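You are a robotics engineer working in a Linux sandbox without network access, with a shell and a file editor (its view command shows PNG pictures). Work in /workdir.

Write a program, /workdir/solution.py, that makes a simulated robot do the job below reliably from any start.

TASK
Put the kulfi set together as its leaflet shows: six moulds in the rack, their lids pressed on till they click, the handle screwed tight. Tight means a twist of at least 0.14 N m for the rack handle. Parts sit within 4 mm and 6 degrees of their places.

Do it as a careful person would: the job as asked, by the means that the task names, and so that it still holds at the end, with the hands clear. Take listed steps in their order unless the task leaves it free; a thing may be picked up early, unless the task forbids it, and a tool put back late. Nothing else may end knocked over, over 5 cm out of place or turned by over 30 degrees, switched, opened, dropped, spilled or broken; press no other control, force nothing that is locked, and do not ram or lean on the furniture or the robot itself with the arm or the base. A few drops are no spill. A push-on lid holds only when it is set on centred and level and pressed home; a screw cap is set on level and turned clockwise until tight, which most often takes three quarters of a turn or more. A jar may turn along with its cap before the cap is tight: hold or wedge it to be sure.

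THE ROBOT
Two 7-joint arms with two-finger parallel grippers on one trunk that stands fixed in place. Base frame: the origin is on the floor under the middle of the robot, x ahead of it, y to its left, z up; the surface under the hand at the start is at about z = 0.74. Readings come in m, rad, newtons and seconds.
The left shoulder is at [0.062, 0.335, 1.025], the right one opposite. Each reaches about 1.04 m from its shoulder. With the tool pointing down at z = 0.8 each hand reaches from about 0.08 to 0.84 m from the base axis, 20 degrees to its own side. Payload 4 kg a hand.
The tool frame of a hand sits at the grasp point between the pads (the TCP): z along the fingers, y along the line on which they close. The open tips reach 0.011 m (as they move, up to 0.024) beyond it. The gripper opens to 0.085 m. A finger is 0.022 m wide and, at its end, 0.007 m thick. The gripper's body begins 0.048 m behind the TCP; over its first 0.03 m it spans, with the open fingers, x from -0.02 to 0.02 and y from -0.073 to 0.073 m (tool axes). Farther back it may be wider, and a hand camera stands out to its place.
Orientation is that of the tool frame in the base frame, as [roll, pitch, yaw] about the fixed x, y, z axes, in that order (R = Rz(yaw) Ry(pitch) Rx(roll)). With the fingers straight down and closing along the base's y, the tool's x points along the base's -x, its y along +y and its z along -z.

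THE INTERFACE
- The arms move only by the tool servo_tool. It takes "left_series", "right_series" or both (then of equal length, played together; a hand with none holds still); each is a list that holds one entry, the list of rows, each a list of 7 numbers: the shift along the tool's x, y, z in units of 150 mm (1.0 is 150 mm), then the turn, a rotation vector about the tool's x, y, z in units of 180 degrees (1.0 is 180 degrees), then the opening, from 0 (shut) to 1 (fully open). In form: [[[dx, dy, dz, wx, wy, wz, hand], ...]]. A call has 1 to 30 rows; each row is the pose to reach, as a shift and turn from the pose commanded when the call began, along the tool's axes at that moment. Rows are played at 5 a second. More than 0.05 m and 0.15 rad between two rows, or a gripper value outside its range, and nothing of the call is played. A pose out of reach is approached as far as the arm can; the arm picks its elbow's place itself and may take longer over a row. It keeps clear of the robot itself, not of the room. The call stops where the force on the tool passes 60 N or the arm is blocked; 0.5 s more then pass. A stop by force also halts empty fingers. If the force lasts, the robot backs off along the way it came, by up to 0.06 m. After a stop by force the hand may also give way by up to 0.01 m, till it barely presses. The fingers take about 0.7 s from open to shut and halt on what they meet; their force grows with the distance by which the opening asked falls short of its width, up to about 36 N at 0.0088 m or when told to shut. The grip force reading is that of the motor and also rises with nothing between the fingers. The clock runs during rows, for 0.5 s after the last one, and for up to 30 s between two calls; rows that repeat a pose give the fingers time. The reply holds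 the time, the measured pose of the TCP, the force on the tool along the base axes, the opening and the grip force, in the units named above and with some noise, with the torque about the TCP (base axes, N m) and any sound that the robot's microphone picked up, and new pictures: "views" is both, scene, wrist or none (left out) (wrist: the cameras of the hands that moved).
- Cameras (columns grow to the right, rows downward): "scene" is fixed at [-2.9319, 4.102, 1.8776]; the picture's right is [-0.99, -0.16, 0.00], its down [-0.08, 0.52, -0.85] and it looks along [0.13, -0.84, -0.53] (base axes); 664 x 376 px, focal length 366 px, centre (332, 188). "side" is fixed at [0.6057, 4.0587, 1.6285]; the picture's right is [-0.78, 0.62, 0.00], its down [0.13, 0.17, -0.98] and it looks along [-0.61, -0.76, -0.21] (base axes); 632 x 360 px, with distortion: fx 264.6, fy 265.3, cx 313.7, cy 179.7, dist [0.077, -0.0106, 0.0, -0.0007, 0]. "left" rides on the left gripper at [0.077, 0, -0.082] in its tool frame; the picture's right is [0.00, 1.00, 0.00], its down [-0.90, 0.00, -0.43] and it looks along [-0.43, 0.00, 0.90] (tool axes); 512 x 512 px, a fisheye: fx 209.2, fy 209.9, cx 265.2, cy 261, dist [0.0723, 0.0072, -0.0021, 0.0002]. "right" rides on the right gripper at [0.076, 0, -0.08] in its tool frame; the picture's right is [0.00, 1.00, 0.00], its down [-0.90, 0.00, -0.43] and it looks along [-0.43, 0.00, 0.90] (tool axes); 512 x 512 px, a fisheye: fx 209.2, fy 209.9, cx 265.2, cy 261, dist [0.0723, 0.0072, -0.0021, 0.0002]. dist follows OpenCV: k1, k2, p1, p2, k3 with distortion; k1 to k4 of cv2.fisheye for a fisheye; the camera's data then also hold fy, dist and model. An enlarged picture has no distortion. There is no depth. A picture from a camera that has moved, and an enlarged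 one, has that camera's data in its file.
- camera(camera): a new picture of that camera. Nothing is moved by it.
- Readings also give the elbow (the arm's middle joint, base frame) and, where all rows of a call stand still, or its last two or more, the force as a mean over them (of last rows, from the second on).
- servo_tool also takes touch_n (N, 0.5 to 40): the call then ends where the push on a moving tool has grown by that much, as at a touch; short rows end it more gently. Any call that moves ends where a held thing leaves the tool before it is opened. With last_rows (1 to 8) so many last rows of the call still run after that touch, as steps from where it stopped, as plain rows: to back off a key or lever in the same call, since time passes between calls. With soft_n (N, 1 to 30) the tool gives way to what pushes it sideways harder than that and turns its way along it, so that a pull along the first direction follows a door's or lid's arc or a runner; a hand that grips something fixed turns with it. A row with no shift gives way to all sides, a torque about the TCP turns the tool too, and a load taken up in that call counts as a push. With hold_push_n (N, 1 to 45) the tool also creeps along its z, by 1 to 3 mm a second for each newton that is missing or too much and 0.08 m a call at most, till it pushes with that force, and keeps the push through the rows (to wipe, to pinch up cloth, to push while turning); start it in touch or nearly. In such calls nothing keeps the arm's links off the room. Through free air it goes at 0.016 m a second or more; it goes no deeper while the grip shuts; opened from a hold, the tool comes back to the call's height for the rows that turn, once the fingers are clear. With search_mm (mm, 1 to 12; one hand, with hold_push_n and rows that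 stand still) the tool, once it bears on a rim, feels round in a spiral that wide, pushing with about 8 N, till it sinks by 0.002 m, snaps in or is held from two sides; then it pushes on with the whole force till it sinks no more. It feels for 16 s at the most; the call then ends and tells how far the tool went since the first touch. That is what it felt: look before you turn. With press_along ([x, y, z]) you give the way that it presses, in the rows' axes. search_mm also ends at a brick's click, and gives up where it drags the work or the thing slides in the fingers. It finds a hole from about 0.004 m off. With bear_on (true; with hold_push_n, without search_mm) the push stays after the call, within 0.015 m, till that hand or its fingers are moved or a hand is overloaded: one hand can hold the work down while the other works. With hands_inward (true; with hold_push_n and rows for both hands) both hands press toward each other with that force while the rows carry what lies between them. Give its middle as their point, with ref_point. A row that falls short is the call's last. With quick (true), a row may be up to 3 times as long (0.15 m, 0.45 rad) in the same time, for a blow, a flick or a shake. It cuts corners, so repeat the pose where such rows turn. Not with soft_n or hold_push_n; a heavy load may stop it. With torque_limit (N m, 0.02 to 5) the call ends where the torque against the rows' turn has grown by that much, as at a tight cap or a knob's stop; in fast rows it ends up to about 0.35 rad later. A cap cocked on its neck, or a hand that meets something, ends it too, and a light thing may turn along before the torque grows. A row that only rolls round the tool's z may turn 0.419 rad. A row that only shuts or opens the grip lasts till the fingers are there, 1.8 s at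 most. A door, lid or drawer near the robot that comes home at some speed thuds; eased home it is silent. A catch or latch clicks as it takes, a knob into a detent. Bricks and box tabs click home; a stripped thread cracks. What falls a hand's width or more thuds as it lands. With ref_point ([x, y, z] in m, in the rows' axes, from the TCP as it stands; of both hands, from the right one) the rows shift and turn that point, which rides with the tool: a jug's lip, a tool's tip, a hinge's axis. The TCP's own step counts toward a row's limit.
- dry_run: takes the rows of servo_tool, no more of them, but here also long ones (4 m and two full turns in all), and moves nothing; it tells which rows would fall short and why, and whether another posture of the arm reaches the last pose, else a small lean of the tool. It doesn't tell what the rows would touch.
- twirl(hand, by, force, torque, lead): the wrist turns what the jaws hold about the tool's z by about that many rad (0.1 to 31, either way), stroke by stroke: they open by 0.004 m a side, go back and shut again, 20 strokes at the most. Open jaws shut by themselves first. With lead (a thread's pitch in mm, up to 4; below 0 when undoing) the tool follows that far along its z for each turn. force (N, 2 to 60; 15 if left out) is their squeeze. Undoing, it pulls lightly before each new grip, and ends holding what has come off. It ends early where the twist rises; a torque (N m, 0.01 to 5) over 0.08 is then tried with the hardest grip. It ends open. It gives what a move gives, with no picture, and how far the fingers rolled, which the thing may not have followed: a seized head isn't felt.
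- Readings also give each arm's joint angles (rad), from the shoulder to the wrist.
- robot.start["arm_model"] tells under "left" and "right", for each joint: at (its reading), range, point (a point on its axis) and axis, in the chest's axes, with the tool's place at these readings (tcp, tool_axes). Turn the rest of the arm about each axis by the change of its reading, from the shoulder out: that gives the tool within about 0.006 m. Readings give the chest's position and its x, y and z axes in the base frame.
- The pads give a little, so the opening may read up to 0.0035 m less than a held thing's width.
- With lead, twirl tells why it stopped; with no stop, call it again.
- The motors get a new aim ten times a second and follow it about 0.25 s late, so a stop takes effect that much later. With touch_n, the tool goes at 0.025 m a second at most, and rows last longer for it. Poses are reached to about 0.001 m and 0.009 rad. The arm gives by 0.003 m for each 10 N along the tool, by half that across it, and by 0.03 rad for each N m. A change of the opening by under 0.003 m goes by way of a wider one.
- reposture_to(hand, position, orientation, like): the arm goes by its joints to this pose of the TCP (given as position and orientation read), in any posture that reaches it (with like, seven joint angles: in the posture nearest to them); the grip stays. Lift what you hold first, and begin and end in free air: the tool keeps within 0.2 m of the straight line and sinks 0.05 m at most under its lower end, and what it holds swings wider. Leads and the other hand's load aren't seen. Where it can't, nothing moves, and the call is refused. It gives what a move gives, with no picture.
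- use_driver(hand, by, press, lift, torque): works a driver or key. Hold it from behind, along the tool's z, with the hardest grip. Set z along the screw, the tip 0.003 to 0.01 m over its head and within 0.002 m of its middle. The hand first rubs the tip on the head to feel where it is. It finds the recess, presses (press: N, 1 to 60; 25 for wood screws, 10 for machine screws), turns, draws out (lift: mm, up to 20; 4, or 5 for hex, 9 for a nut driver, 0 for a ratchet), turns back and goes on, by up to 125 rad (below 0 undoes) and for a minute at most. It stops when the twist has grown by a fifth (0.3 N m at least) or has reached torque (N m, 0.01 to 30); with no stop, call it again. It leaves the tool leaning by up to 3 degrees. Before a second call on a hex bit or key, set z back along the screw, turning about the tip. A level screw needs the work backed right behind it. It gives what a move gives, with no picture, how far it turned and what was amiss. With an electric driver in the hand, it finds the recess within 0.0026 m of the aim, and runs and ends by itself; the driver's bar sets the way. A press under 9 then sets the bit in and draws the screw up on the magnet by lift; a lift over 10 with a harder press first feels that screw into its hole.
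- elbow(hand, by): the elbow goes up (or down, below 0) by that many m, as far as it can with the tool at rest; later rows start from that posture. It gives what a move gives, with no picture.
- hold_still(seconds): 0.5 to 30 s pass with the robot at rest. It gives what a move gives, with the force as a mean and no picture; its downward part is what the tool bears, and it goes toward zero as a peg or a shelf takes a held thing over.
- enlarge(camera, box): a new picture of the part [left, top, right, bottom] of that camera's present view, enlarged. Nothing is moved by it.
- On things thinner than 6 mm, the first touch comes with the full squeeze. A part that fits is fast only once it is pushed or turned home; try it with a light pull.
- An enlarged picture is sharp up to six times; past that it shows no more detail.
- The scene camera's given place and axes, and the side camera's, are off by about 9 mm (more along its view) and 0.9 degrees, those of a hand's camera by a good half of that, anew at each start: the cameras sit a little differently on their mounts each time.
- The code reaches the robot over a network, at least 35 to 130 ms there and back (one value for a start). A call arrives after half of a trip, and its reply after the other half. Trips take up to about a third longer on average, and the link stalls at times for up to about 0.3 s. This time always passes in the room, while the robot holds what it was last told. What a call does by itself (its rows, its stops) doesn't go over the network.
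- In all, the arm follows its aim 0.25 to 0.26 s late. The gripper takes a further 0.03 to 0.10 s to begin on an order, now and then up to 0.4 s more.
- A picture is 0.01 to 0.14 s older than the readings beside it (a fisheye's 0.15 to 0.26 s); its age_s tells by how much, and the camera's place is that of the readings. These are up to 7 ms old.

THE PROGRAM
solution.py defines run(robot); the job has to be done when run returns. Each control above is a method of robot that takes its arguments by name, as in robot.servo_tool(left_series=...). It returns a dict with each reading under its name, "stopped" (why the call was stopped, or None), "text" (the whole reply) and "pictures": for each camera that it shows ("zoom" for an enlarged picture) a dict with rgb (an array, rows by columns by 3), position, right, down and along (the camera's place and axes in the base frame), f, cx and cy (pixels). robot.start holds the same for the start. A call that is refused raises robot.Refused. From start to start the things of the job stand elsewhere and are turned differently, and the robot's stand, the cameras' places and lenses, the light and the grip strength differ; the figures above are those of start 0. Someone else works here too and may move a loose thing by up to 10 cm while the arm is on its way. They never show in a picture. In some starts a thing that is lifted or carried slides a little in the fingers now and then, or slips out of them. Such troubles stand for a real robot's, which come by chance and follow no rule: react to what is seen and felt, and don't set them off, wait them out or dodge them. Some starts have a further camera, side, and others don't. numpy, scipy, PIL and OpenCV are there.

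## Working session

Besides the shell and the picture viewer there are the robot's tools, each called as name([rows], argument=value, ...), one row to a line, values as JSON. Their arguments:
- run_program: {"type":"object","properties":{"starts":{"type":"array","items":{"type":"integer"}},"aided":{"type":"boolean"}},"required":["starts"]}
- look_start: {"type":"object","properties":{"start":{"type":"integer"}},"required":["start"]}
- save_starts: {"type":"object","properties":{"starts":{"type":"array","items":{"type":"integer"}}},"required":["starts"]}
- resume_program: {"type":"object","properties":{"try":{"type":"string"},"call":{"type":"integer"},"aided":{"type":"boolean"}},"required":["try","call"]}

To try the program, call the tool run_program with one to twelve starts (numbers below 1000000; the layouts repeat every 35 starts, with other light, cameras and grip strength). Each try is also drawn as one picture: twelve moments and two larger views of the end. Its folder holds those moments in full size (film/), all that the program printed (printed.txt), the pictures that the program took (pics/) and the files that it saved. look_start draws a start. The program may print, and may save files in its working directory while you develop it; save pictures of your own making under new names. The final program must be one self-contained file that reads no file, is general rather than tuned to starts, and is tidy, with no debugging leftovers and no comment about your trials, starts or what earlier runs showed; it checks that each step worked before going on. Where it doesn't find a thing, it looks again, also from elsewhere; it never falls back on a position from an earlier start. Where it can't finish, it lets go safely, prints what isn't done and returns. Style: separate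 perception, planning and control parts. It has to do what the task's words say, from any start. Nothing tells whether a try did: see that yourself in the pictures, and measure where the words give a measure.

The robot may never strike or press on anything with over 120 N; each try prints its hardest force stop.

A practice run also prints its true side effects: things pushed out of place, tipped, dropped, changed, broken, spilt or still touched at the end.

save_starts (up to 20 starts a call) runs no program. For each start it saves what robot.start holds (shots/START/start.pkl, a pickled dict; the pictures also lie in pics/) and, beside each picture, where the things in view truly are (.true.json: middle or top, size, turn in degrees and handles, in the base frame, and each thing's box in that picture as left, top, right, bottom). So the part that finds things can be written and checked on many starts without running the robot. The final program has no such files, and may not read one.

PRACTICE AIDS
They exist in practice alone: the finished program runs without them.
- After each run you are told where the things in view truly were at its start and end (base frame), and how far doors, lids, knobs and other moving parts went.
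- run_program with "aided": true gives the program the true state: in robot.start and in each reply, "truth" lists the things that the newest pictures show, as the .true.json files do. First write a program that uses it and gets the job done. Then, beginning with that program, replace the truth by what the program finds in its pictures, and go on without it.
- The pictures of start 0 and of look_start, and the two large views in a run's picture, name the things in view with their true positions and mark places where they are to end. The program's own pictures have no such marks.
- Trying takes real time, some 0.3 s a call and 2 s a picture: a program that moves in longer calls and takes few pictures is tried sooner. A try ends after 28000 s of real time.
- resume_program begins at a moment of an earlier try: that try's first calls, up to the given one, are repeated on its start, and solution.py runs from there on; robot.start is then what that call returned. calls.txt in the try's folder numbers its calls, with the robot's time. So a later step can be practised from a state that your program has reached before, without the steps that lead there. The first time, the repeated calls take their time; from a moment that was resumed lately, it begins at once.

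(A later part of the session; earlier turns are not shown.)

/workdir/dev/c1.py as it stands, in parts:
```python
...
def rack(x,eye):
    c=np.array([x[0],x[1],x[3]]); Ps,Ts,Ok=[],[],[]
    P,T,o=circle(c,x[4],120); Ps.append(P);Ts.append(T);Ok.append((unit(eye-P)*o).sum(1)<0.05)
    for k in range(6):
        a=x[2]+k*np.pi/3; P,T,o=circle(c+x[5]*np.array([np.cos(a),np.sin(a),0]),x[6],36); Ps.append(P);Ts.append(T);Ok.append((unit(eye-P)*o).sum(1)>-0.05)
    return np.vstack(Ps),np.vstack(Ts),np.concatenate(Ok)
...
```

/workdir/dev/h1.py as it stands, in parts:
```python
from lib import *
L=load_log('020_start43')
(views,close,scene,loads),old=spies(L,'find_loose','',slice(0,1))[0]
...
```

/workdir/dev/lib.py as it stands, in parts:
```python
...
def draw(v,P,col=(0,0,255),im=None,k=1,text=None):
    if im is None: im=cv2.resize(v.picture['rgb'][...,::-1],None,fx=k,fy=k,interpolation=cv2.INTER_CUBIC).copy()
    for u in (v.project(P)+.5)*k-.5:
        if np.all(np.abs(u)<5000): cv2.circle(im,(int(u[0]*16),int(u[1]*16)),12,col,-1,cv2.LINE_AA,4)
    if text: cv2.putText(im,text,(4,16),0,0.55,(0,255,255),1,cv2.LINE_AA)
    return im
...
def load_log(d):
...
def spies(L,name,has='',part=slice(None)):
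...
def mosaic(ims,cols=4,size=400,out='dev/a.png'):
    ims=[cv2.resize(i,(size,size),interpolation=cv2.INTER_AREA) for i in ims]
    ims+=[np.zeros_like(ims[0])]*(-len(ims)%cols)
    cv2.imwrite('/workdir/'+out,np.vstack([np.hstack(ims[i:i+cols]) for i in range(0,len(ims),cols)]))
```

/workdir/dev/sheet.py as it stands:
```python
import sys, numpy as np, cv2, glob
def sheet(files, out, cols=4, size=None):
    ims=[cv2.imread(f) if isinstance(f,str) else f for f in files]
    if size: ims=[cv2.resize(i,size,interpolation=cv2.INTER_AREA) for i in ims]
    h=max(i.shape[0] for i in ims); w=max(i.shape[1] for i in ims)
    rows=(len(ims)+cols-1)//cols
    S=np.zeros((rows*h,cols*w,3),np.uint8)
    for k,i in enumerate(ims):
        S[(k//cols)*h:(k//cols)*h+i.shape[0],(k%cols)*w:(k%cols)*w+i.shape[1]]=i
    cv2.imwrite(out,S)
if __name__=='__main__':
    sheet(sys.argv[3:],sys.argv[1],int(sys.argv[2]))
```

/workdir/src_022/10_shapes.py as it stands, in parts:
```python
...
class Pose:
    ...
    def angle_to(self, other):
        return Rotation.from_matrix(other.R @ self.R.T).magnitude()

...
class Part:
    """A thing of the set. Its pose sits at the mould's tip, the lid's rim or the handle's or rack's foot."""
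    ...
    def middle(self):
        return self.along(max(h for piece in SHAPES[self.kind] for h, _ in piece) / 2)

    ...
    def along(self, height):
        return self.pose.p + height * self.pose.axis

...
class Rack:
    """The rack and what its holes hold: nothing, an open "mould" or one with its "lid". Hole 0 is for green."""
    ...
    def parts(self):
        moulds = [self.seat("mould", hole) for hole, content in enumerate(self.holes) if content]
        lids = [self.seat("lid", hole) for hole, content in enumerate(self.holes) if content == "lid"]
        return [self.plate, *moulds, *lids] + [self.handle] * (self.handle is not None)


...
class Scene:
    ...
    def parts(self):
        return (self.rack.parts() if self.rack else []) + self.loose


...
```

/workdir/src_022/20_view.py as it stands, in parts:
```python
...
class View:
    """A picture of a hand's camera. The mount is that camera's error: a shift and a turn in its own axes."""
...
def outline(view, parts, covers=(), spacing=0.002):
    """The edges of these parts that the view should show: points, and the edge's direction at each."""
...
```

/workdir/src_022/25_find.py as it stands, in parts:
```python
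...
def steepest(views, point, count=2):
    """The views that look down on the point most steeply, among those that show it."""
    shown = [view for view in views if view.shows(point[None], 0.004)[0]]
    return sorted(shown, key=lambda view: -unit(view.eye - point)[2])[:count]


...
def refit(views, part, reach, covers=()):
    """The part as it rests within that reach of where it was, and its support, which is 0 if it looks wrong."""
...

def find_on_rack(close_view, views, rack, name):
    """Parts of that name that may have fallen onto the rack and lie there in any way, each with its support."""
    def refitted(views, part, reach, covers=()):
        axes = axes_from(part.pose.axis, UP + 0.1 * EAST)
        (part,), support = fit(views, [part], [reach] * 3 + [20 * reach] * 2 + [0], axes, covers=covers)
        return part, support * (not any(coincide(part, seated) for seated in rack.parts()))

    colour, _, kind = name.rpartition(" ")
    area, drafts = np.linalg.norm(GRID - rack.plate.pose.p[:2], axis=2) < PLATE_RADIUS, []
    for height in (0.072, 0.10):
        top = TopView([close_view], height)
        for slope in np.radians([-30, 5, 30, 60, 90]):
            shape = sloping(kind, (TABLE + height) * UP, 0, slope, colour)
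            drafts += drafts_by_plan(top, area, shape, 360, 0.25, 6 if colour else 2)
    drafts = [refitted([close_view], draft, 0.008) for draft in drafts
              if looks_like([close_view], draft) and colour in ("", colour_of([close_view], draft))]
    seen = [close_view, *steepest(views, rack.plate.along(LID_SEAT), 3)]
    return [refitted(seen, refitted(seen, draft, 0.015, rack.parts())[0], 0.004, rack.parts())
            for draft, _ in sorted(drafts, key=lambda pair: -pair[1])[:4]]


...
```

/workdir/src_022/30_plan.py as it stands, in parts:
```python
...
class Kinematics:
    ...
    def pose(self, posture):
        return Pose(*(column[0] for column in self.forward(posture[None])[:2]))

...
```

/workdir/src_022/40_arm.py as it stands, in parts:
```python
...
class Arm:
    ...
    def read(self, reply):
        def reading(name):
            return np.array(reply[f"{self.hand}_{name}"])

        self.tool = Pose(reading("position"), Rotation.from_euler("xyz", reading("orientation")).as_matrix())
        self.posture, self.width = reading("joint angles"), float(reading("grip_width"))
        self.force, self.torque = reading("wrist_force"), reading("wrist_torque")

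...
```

```bash
cd /workdir && cat > dev/h4.py <<'E'
import pickle,glob,numpy as np,sys
np.set_printoptions(precision=3,suppress=True,linewidth=170)
for f in sorted(glob.glob('runs/01[2-7]*/printed.txt')+glob.glob('runs/02[2-9]*/printed.txt')):
    T=open(f).read()
    if 'slipped' not in T or 'CHAOS' in T: continue
    L=[l[:3] for l in pickle.load(open(f.replace('printed.txt','log.pkl'),'rb'))]
    print(f[5:18],[l[20:] for l in T.splitlines() if 'slipped' in l])
    for i,(n,a,r) in enumerate(L):
        if isinstance(r,dict) and ('left the tool' in str(r.get('stopped'))):
            h='right' if 'right' in str(a)[:60] else 'left'
            for n2,a2,r2 in L[max(0,i-4):i+1]:
                if isinstance(r2,dict) and h+'_position' in r2 and n2 not in('enlarge','camera'): print('   ',n2,round(r2['t'],1),np.array(r2[h+'_position']),r2[h+'_grip_width'],str(r2.get('stopped'))[:30],r2.get('heard'))
E
python dev/h4.py 2>&1 | head -40; grep -h "load" runs/022*/printed.txt | python -c "
import sys,re,numpy as np
n=0
for l in sys.stdin:
    v=np.array([float(x) for x in re.findall(r'-?\d+\.\d*',l)])
    n+=1
    if np.abs(v[1:4]).max()>3 or np.abs(v[4:]).max()>2.5: print(l.strip())
print(n)"
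```

```text
016_start7/pr [' the handle slipped out of the right hand.']
022_start112/ [' the handle slipped out of the right hand.']
    servo_tool 911.1 [ 0.435 -0.179  0.862] 0.0515 None None
    servo_tool 913.3 [ 0.437 -0.179  0.826] 0.0515 None None
    servo_tool 914.6 [ 0.437 -0.179  0.827] 0.032 None None
    servo_tool 915.8 [ 0.437 -0.179  0.862] 0.0205 None None
    servo_tool 916.8 [ 0.438 -0.179  0.881] 0.0 stopped in row 3 (right hand): None
022_start118/ [' the pink lid slipped out of the right hand.']
    servo_tool 630.8 [ 0.445 -0.133  0.799] 0.0629 None None
    servo_tool 633.0 [ 0.445 -0.134  0.764] 0.0629 None None
    servo_tool 634.9 [ 0.445 -0.134  0.764] 0.0427 None None
    servo_tool 636.0 [ 0.445 -0.135  0.799] 0.0421 None None
    servo_tool 637.2 [ 0.445 -0.134  0.835] 0.0 stopped in row 4 (right hand): None
    hold_still 1142.0 [ 0.668 -0.133  0.813] 0.0003 None None
    servo_tool 1143.2 [ 0.668 -0.132  0.813] 0.0003 None None
    servo_tool 1144.4 [ 0.668 -0.132  0.813] 0.0003 None None
    servo_tool 1148.2 [ 0.668 -0.132  0.813] 0.0003 None None
    servo_tool 1149.2 [ 0.665 -0.131  0.819] 0.002 stopped in row 3 (left hand):  None
022_start122/ [' the green lid slipped out of the right hand.']
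    servo_tool 677.6 [ 0.448 -0.286  0.799] 0.0428 None None
    servo_tool 679.2 [ 0.45  -0.288  0.88 ] 0.0426 None None
    reposture_to 682.7 [ 0.617 -0.073  0.91 ] 0.0 stopped (right hand): the held thud
    hold_still 1322.2 [0.69  0.058 0.813] 0.0001 None None
    servo_tool 1323.4 [0.69  0.058 0.813] 0.0001 None None
    servo_tool 1324.6 [0.69  0.058 0.813] 0.0001 None None
    servo_tool 1328.4 [0.69  0.059 0.813] 0.0001 None None
    servo_tool 1329.5 [0.687 0.06  0.823] 0.0021 stopped in row 3 (left hand):  None
load 0.66 [2.6 0.9 2.8] [-1.4 -1.3 -2.7]
load 0.86 [3.5 0.1 2.7] [-2.3  0.1 -4.3]
load 0.9 [ 0.  -0.1  3.2] [0.2 0.1 0. ]
load 0.79 [ 3.4 -0.   2.6] [-3.7 -0.1 -3.9]
load 0.81 [ 3.8 -0.4  3.8] [-7.   0.  -5.9]
load 0.55 [ 2.7 -0.9 -4.1] [0.6 1.4 2.1]
load 0.87 [-0.1 -0.1 -3.4] [0.  0.2 0. ]
load 0.93 [-1.7 -0.4  3.7] [0.5 0.1 0.1]
load 0.84 [ 0.4 -1.   3.3] [0.2 0.5 0.5]
load 0.76 [ 0.4 -0.4  3.6] [-0.5 -0.2 -0.5]
load 0.8 [-0.8 -0.2  3.2] [-0.2  0.  -0.2]
334
```

```bash
cd /workdir && grep -n -B6 "slipped" runs/016_start7/printed.txt | cut -c1-150; cat > dev/h5.py <<'E'
from lib import *
ims=[]
for d,t in (('020_start38',None),('020_start43',None),('020_start46',None),('021_start75',None),('021_start76',None),('021_start79',None),('021_start82',None),('021_start84',None),('021_start86',None),('021_start87',None)):
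    L=load_log(d)
    S=spies(L,'find_on_rack','',slice(-1,None))
    (close,views,rack,name),r=S[0]
    im=close.picture['rgb'][...,::-1].copy(); cv2.putText(im,d+' '+name,(4,26),0,0.8,(0,255,255),2); ims.append(im); print(d,im.shape,len([1 for n,a,r in L if n=='spy' and a=='find_on_rack']))
    del L,S,views
mosaic(ims,4,420)
E
python dev/h5.py
```

```text
126-   load 0.77 [0.2 0.1 0.1] [ 0.1  0.  -0. ] taken
127-   load 0.77 [0.2 0.1 0.1] [ 0.1  0.1 -0. ] 
128-   load 0.77 [0.2 0.1 0.1] [ 0.1  0.1 -0. ] 
129-   over stud [ 0.3 -0.5  7.4]
130-   stud [1.4 0.2 3.1] [-0.1  0.6 -0.8]
131-Looking again, since the handle didn't go onto its stud.
132:Looking again, since the handle slipped out of the right hand.
020_start38 (512, 512, 3) 8
020_start43 (512, 512, 3) 6
020_start46 (512, 512, 3) 8
021_start75 (512, 512, 3) 16
021_start76 (512, 512, 3) 12
021_start79 (512, 512, 3) 11
021_start82 (512, 512, 3) 18
021_start84 (512, 512, 3) 25
021_start86 (512, 512, 3) 7
021_start87 (512, 512, 3) 11
```

View /workdir/dev/a.png

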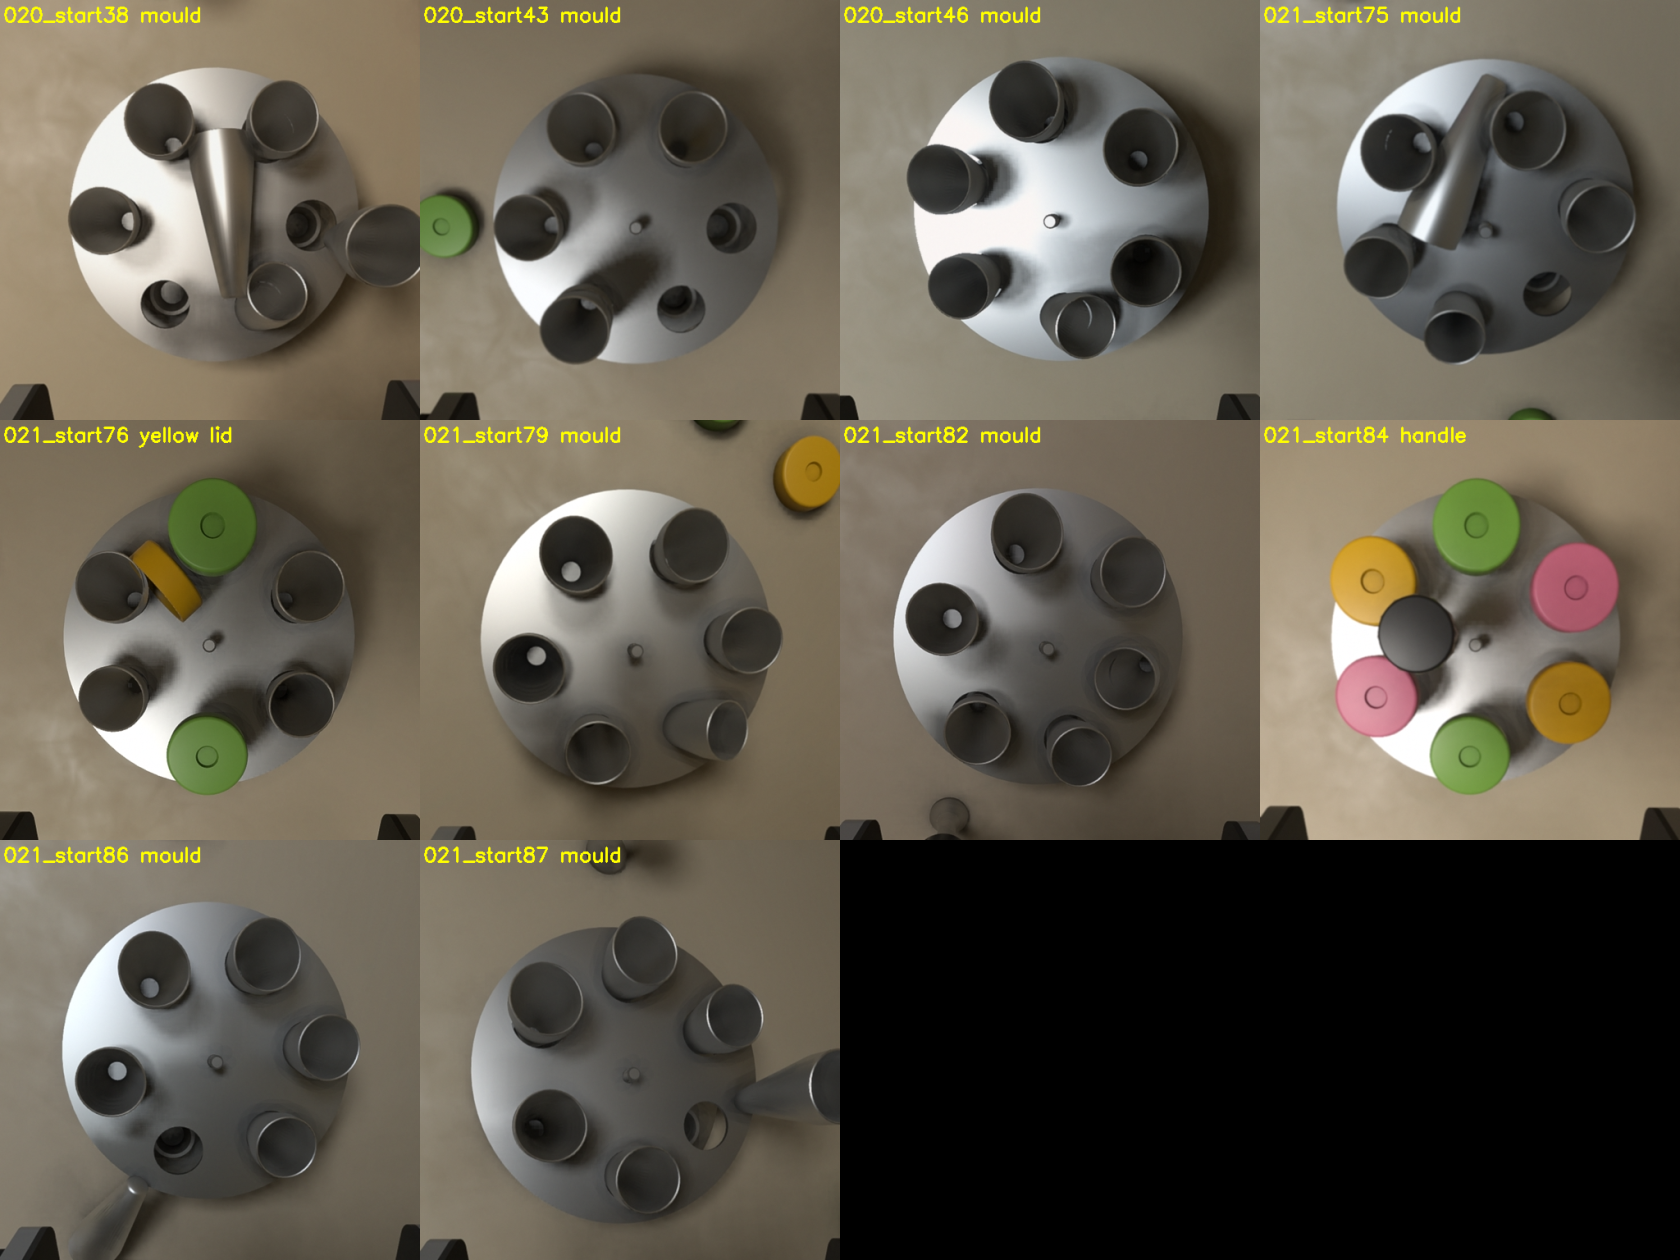

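```bash
cd /workdir && cat > dev/h6.py <<'E'
from lib import *
L=load_log('022_start119')
i=next(i for i,(n,a,r) in enumerate(L) if n=='servo_tool' and a.get('bear_on'))
for n,a,r in L[i-2:i+3]:
    if isinstance(r,dict): print(n,{k:v for k,v in a.items() if 'series' not in k},round(r['t'],1),r['left_position'],r['left_wrist_force'],r['left_joint angles'],str(r['stopped'])[:200])
print(L[i][2]['text'][:500])
ims=[]
S=spies(L,'find_rack','',slice(-2,-1)); (views,former),r=S[0]
v=steepest(views,former.plate.middle)[0]
print(r.plate.pose.p,former.plate.pose.p,np.degrees(r.plate.pose.angle_to(former.plate.pose)))
for v in views: 
    P=outline(v,r.parts())[0]; ims.append(draw(v,P[::2]))
del L,S
L=load_log('022_start121')
for (a,r) in spies(L,'refit','mould'):
    v=a[0][0]
    if 'dist' not in v.picture and r[1]<0.4 and r[0].middle[2]<0.76:
        im=draw(v,outline(v,[a[1]])[0],(255,0,0)); ims.append(draw(v,outline(v,[r[0]])[0],im=im))
        print([round(refit(a[0],a[1],k,a[3])[1],2) for k in (0.008,0.012,0.016,0.02)])
mosaic(ims,4,420)
E
python dev/h6.py
```

```text
servo_tool {'views': 'none', 'touch_n': 7} 711.5 [0.6544, -0.0135, 0.829] [0.0, 0.7, -0.4] [-0.356, 1.51, -1.169, 1.208, 0.031, 0.716, 1.63] None
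servo_tool {'views': 'none', 'touch_n': 3} 714.2 [0.6535, -0.0116, 0.8137] [-0.1, -0.2, -0.3] [-0.358, 1.538, -1.166, 1.204, 0.038, 0.712, 1.651] stopped in row 11 (left hand): the force on the tool changed by as much as was asked; the commanded pose now lies on the row's line, as far along as the tool got
servo_tool {'views': 'none', 'hold_push_n': 12, 'press_along': [-0.9151984204986691, -0.0014478489905526692, 0.4030009365374251], 'bear_on': True} 715.0 [0.6535, -0.0116, 0.8137] [-0.4, 0.9, 2.2] [-0.358, 1.539, -1.168, 1.204, 0.038, 0.712, 1.653] stopped in row 2 (left hand): the held thing left the tool; the commanded pose is now the measured one
servo_tool {'views': 'none'} 716.4 [0.6538, -0.012, 0.8826] [0.4, -0.4, -0.2] [-0.367, 1.417, -1.187, 1.23, 0.007, 0.74, 1.567] None
reposture_to {'hand': 'left', 'position': [0.4776758983043974, -0.06258672112523844, 0.950841305880148], 'orientation': [3.141592653589793, -0.2617993877991489, -1.5707963267948963], 'like': [0.2941082459098982, 0.6721669798073912, -0.619864109444715, 1.3765026999333956, 0.21644794307682247, 1.010269044313628, 0.7034237483034523]} 720.0 [0.4778, -0.063, 0.9509] [0.0, 0.2, 0.2] [0.297, 0.67, -0.609, 1.377, 0.202, 1.007, 0.719] None
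t: 715.0
left_position: [0.6535, -0.0116, 0.8137]
left_orientation: [3.138, -1.156, -1.571]
left_wrist_force: [-0.4, 0.9, 2.2]
left_mean force: [0.11, -1.36, 0.25]
left_wrist_torque: [-0.07, -0.06, 0.05]
left_grip_width: 0.0007
left_grip_force: 0.4
left_joint angles: [-0.358, 1.539, -1.168, 1.204, 0.038, 0.712, 1.653]
left_elbow: [0.4503, 0.4853, 1.0439]
right_position: [0.3349, -0.3286, 1.0767]
right_orientation: [-3.138, -0.091, 0.003]
right_wrist_force: [-0.5, 0.1, 1.3]
right_mean force: [0.6
[ 0.6423 -0.1088  0.74  ] [ 0.6538 -0.1085  0.74  ] 10.329202418812695
[np.float64(0.36), np.float64(0.8), np.float64(0.79), np.float64(0.8)]
```

View /workdir/dev/a.png

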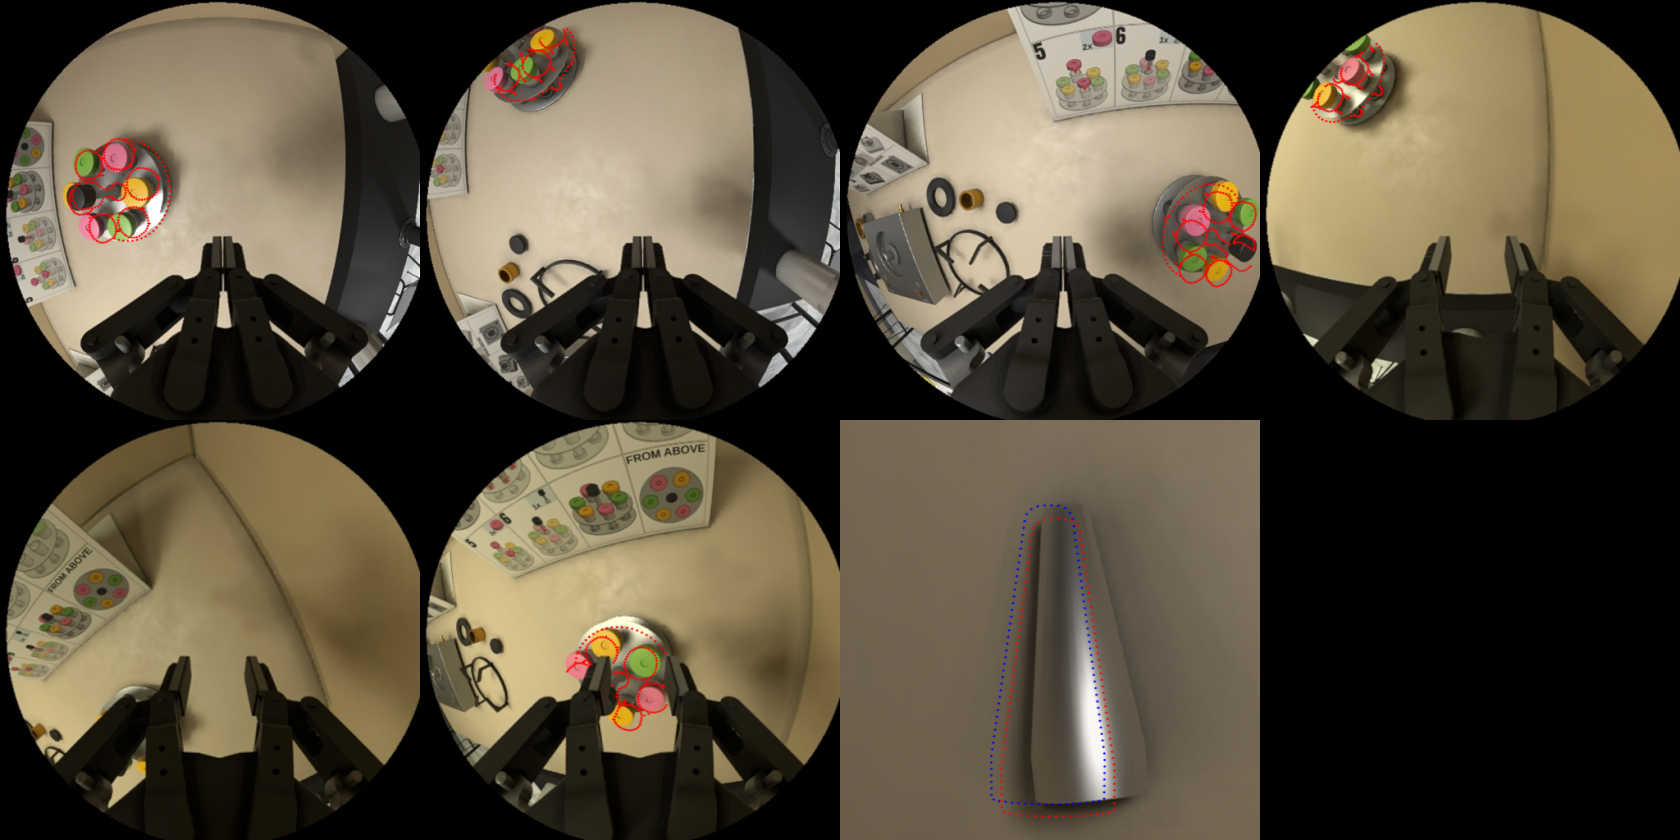

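```bash
cd /workdir && cat > dev/cases.py <<'E'
"""stores the drop cases in a small form"""
from lib import *
TRUE={'020_start38':None,'020_start43':None,'020_start46':None,'020_start48':None,'021_start75':[0.659,-0.166,0.806],'021_start76':[0.522,-0.215,0.816],'021_start79':[0.548,-0.235,0.786],
'021_start82':[0.616,-0.305,0.786],'021_start84':[0.675,-0.101,0.837],'021_start86':[0.469,-0.181,0.779],'021_start87':[0.587,-0.185,0.837],'021_start70':None,'022_start121':None}
def pk(v): return (v.picture,v.mount,v.tool.p,v.tool.R,v.width,v.table)
def un(t): return View(t[0],t[1],Pose(t[2],t[3]),t[4],t[5])
def case(d):
    C,V,r,name,true=pickle.load(open(f'/workdir/dev/case_{d}.pkl','rb'))
    return [un(c) for c in C],[un(v) for v in V],Rack(Part('rack',Pose(r[0],r[1])),r[2],r[3]),name,true
if __name__=='__main__':
  for d in TRUE:
    L=load_log(d); S=spies(L,'find_on_rack','',slice(-7,None))
    (close,views,rack,name),r=S[-1]
    C=list({a[0].index:a[0] for a,r in S if a[2].holes==rack.holes}.values())
    print(d,name,rack.holes,[(c.eye-rack.plate.pose.p).round(2).tolist() for c in C])
    pickle.dump(([pk(c) for c in C],[pk(v) for v in steepest(views,rack.plate.along(0.08),4)],(rack.plate.pose.p,rack.plate.pose.R,rack.holes,rack.turned),name,TRUE[d]),open(f'dev/case_{d}.pkl','wb'))
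    del L,S,views,C
E
python dev/cases.py; python - <<'E'
import pickle,glob
for f in glob.glob('/workdir/runs/022*/log.pkl'):
    L=pickle.load(open(f,'rb'))
    print(f[14:26],[str(l[2].get('stopped'))[:30] for l in L if l[0]=='servo_tool' and l[1].get('bear_on')],end='; ')
E
```

```text
020_start38 mould ('mould', '', '', '', 'mould', 'mould') [[0.04, 0.02, 0.33], [-0.0, 0.0, 0.33], [-0.0, 0.0, 0.33], [-0.0, 0.0, 0.33]]
020_start43 mould ('mould', '', '', 'mould', 'mould', 'mould') [[0.05, 0.01, 0.33], [0.01, 0.0, 0.34], [0.05, 0.01, 0.33], [0.0, -0.01, 0.34]]
020_start46 mould ('mould', '', 'mould', 'mould', 'mould', 'mould') [[0.01, 0.04, 0.32], [-0.0, -0.0, 0.32], [-0.0, -0.0, 0.32], [-0.02, -0.04, 0.32]]
020_start48 mould ('mould', 'mould', '', 'mould', 'mould', 'mould') [[0.03, 0.03, 0.33], [0.01, -0.0, 0.33], [0.0, -0.01, 0.33], [-0.05, 0.03, 0.33]]
021_start75 mould ('mould', 'mould', '', 'mould', 'mould', 'mould') [[-0.0, -0.01, 0.34], [-0.01, 0.05, 0.32], [0.07, -0.01, 0.32]]
021_start76 yellow lid ('lid', 'mould', 'mould', 'lid', 'mould', 'mould') [[0.0, -0.0, 0.33], [-0.0, 0.0, 0.33], [0.04, 0.01, 0.33], [0.0, -0.0, 0.33]]
021_start79 mould ('mould', 'mould', 'mould', '', 'mould', 'mould') [[0.0, -0.0, 0.34], [0.0, -0.0, 0.34], [-0.0, 0.01, 0.33], [-0.01, 0.05, 0.32]]
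021_start82 mould ('mould', 'mould', 'mould', '', 'mould', 'mould') [[-0.04, -0.03, 0.33], [0.0, -0.0, 0.33], [0.03, 0.03, 0.33], [0.01, 0.04, 0.33]]
021_start84 handle ('lid', 'lid', 'lid', 'lid', 'lid', 'lid') [[0.0, 0.0, 0.33], [0.04, 0.01, 0.33], [-0.04, -0.01, 0.33], [0.0, -0.0, 0.33]]
021_start86 mould ('mould', '', 'mould', 'mould', 'mould', 'mould') [[-0.02, -0.04, 0.32], [0.0, 0.0, 0.33], [0.0, 0.0, 0.33], [0.01, 0.05, 0.33]]
021_start87 mould ('mould', 'mould', '', 'mould', 'mould', 'mould') [[0.0, -0.0, 0.33], [-0.04, -0.01, 0.32], [0.0, 0.0, 0.33], [-0.0, 0.09, 0.31]]
021_start70 mould ('mould', 'mould', '', 'mould', 'mould', 'mould') [[-0.01, -0.05, 0.33], [0.02, -0.04, 0.33], [0.01, -0.01, 0.33], [-0.01, -0.05, 0.33]]
022_start121 mould ('mould', '', 'mould', 'mould', 'mould', 'mould') [[-0.0, -0.0, 0.34], [0.01, -0.0, 0.34]]
022_start119 ['stopped in row 2 (left hand): ', 'None']; 022_start118 ['None']; 022_start114 ['None']; 022_start108 ['None']; 022_start105 ['None']; 022_start117 ['None']; 022_start122 ['None']; 022_start111 ['None']; 022_start112 ['None']; 022_start121 ['None']; 022_start110 ['None']; 022_start123 ['None']; 
```

```bash
cd /workdir && wc -l src/*.py && cat mk.sh && cat src/00_head.py src/10_shapes.py
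```

```text
    17 src/00_head.py
   230 src/10_shapes.py
   223 src/20_view.py
   403 src/25_find.py
   470 src/30_plan.py
   126 src/40_arm.py
   502 src/50_job.py
  1971 total
#!/bin/bash
# development build: sources plus the logging wrapper
cat src/*.py dev/wrap.py > solution.py && python -m py_compile solution.py && wc -l solution.py
"""Puts the kulfi set together: six moulds into the rack, their lids on, the handle screwed tight.

The file has four parts: the shapes of the things, perception, planning and control.
Lengths are in m, angles in rad and forces in N, in the base frame unless said otherwise.
"""
from contextlib import suppress
from dataclasses import dataclass, field, replace
from functools import cached_property, lru_cache, partial
from itertools import product

import cv2
import numpy as np
from scipy import ndimage
from scipy.optimize import least_squares
from scipy.spatial.distance import cdist
from scipy.spatial.transform import Rotation

# ======================================================================================
# Geometry and the shapes of the things
# ======================================================================================

EAST, NORTH, UP = np.eye(3)
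TABLE = 0.74
HANDS = ("right", "left")
SPINS = np.radians(np.arange(0, 360, 15))

# The leaflet's steps 3 to 5; seen from above the colours also follow anticlockwise in this order.
COLOURS = ("green", "yellow", "pink")

PLATE_RADIUS, PLATE_HEIGHT, PLATE_THICKNESS = 0.086, 0.054, 0.002
RING_RADIUS, HOLE_RADIUS = 0.058, 0.0152
MOULD_SEAT, LID_SEAT = 0.004, 0.0815
STUD_RADIUS, STUD_HEIGHT, THREAD_LENGTH, THREAD_ANGLE = 0.004, 0.012, 0.008, 6.4 * 2 * np.pi
MOULD_LENGTH, MOULD_RADIUS = 0.086, 0.0175
LID_HEIGHT, LID_RADIUS = 0.015, 0.0215
HANDLE_LENGTH, KNOB_RADIUS = 0.086, 0.016
LEAFLET_WIDTH, LEAFLET_HEIGHT, LEAFLET_LEAN = 0.42, 0.265, 0.47

# Every part is turned about its z. It is a list of convex pieces, each a list of (height, radius).
SHAPES = {
    "mould": [[(0.0, 0.0053), (0.0018, 0.007), (0.073, MOULD_RADIUS), (MOULD_LENGTH, MOULD_RADIUS)]],
    "lid": [[(0.0, LID_RADIUS), (0.0135, LID_RADIUS), (LID_HEIGHT, 0.020)]],
    "handle": [[(0.062, KNOB_RADIUS), (0.084, KNOB_RADIUS), (HANDLE_LENGTH, 0.0145)],
               [(0.015, 0.006), (0.062, 0.006)],
               [(0.0, 0.014), (0.002, 0.014), (0.015, 0.006)]],
    "rack": [[(PLATE_HEIGHT - PLATE_THICKNESS, PLATE_RADIUS), (PLATE_HEIGHT, PLATE_RADIUS)],
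             [(PLATE_HEIGHT, STUD_RADIUS), (PLATE_HEIGHT + STUD_HEIGHT, STUD_RADIUS)]],
}
# On its side: the slope of a part's axis and the height of its middle.
LYING = {"mould": (0.118, 0.0122), "lid": (0.0, LID_RADIUS), "handle": (0.03, 0.0153)}


def unit(v):
    v = np.asarray(v, float)
    return v / np.maximum(np.linalg.norm(v, axis=-1, keepdims=True), 1e-12)


def wrap(angle):
    return (angle + np.pi) % (2 * np.pi) - np.pi


def level(heading):
    """The horizontal direction(s) of that heading."""
    heading = np.asarray(heading, float)
    return np.stack([np.cos(heading), np.sin(heading), np.zeros_like(heading)], -1)


def heading_of(v):
    return np.arctan2(v[1], v[0])


def turn(vector):
    return Rotation.from_rotvec(vector).as_matrix()


def axes_from(z, x):
    """Axes whose z is the given one and whose x is as near as can be to the given one."""
    z = unit(z)
    x = unit(x - z * (x @ z))
    return np.stack([x, np.cross(z, x), z], 1)


@dataclass(frozen=True, eq=False)
class Pose:
    p: np.ndarray
    R: np.ndarray = field(default_factory=lambda: np.eye(3))

    def __matmul__(self, other):
        return Pose(self.p + self.R @ other.p, self.R @ other.R)

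    def inverse(self):
        return Pose(-self.R.T @ self.p, self.R.T)

    def place(self, points):
        return self.p + np.asarray(points) @ self.R.T

    def shifted(self, by):
        return Pose(self.p + by, self.R)

    def turned(self, vector, about):
        spin = turn(vector)
        return Pose(about + spin @ (self.p - about), spin @ self.R)

    def toward(self, other, share):
        spin = Rotation.from_matrix(other.R @ self.R.T).as_rotvec()
        return Pose(self.p + share * (other.p - self.p), turn(share * spin) @ self.R)

    def angle_to(self, other):
        return Rotation.from_matrix(other.R @ self.R.T).magnitude()

    @property
    def axis(self):
        return self.R[:, 2]


@dataclass(eq=False)
class Part:
    """A thing of the set. Its pose sits at the mould's tip, the lid's rim or the handle's or rack's foot."""
    kind: str
    pose: Pose
    colour: str = ""

    @property
    def name(self):
        return f"{self.colour} {self.kind}".strip()

    @property
    def middle(self):
        return self.along(max(h for piece in SHAPES[self.kind] for h, _ in piece) / 2)

    def moved(self, by):
        """The part carried along by a pose."""
        return replace(self, pose=by @ self.pose)

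    def along(self, height):
        return self.pose.p + height * self.pose.axis

    def pieces(self, count):
        """For each convex piece, points on its circles."""
        ring = level(np.arange(count) * 2 * np.pi / count)
        return [self.pose.place(np.vstack([r * ring + h * UP for h, r in piece])) for piece in SHAPES[self.kind]]


def sloping(kind, middle, heading, slope, colour=""):
    """A part with its middle at that point and its top toward that heading, raised by the slope."""
    part = Part(kind, Pose(np.zeros(3), turn(heading * UP) @ turn((np.pi / 2 - slope) * NORTH)), colour)
    return part.moved(Pose(middle - part.middle))


def lying(kind, x, y, heading, colour=""):
    slope, height = LYING[kind]
    return sloping(kind, [x, y, TABLE + height], heading, slope, colour)


def standing(kind, x, y, heading=0.0, colour=""):
    return Part(kind, Pose(np.array([x, y, TABLE]), turn(heading * UP)), colour)


def upturned(part):
    return replace(part, pose=part.pose.turned(np.pi * part.pose.R[:, 0], part.middle))


def posts_of(part):
    """Upright posts (x, y, radius, top) that cover a part."""
    posts = []
    for piece in SHAPES[part.kind]:
        heights, radii = np.transpose(piece)
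        lean = np.linalg.norm(part.pose.axis[:2])
        count = 2 + int(max(lean, -part.pose.axis[2]) * np.ptp(heights) / 0.008)
        for height in np.linspace(heights[0], heights[-1], count):
            middle, radius = part.along(height), np.interp(height, heights, radii)
            posts.append([*middle[:2], radius, middle[2] + lean * radius])
    return posts


def hole_offset(hole):
    return RING_RADIUS * level(hole * np.pi / 3)


@dataclass(eq=False)
class Rack:
    """The rack and what its holes hold: nothing, an open "mould" or one with its "lid". Hole 0 is for green."""
    plate: Part
    holes: tuple = ("",) * 6
    turned: float = None    # the angle by which the handle has been screwed in, once it is on the stud

    def seat(self, kind, hole=None):
        """That part in its place on the rack; the handle as it stands on the stud before it is turned."""
        height = {"mould": MOULD_SEAT, "lid": LID_SEAT, "handle": PLATE_HEIGHT + THREAD_LENGTH}[kind]
        offset = height * UP + (0 if hole is None else hole_offset(hole))
        return Part(kind, self.plate.pose @ Pose(offset), COLOURS[hole % 3] if kind == "lid" else "")

    def filled(self, hole, content):
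        return replace(self, holes=(*self.holes[:hole], content, *self.holes[hole + 1:]))

    @cached_property
    def handle(self):
        if self.turned is None:
            return None
        return self.seat("handle").moved(Pose(-UP * THREAD_LENGTH * min(1, self.turned / THREAD_ANGLE)))

    def parts(self):
        moulds = [self.seat("mould", hole) for hole, content in enumerate(self.holes) if content]
        lids = [self.seat("lid", hole) for hole, content in enumerate(self.holes) if content == "lid"]
        return [self.plate, *moulds, *lids] + [self.handle] * (self.handle is not None)


@dataclass(eq=False)
class Scene:
    """What is known of the table. The leaflet's pose sits in the middle of its foot, with x away from the robot.

    The doubted parts are those that a survey found and a closer look didn't bear out.
    """
    wall: float = None
    leaflet: Pose = None
    rack: Rack = None
    loose: list = field(default_factory=list)
    doubted: list = field(default_factory=list)
    clutter: np.ndarray = field(default_factory=lambda: np.zeros((0, 3)))

    def parts(self):
        return (self.rack.parts() if self.rack else []) + self.loose


def fingertip(width):
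    """How far the fingertips reach beyond the TCP; the fingers swing forward as they shut."""
    return np.sqrt(0.0572 ** 2 - (width / 2 - 0.0049) ** 2) - 0.0322


def finger_boxes(width):
    """The gripper as boxes [x0, x1, y0, y1, z0, z1] in the tool frame."""
    tip, half = fingertip(width), width / 2
    side = np.array([[-0.011, 0.011, half, half + 0.008, tip - 0.02, tip],
                     [-0.011, 0.011, half, half + 0.0135, tip - 0.0375, tip - 0.02],
                     [-0.0195, 0.0195, half, half + 0.031, tip - 0.056, tip - 0.036],
                     [-0.0195, 0.0195, 0.7 * half, max(half + 0.033, 0.056), -0.047, tip - 0.055]])
    other_side = side[:, [0, 1, 3, 2, 4, 5]] * [1, 1, -1, -1, 1, 1]
    palm = max(half + 0.033, 0.066)
    return np.vstack([side, other_side, [-0.0195, 0.0195, -palm, palm, -0.10, -0.046]])


WRIST_BOXES = np.array([[-0.038, 0.038, -0.034, 0.034, -0.19, -0.098],    # the gripper's base
                        [-0.053, -0.03, -0.017, 0.017, -0.116, -0.08],    # the box on its back
                        [0.06, 0.10, -0.016, 0.016, -0.12, -0.083],       # the camera
                        [0.04, 0.077, -0.046, 0.046, -0.168, -0.143]])    # the ledge behind the camera
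```

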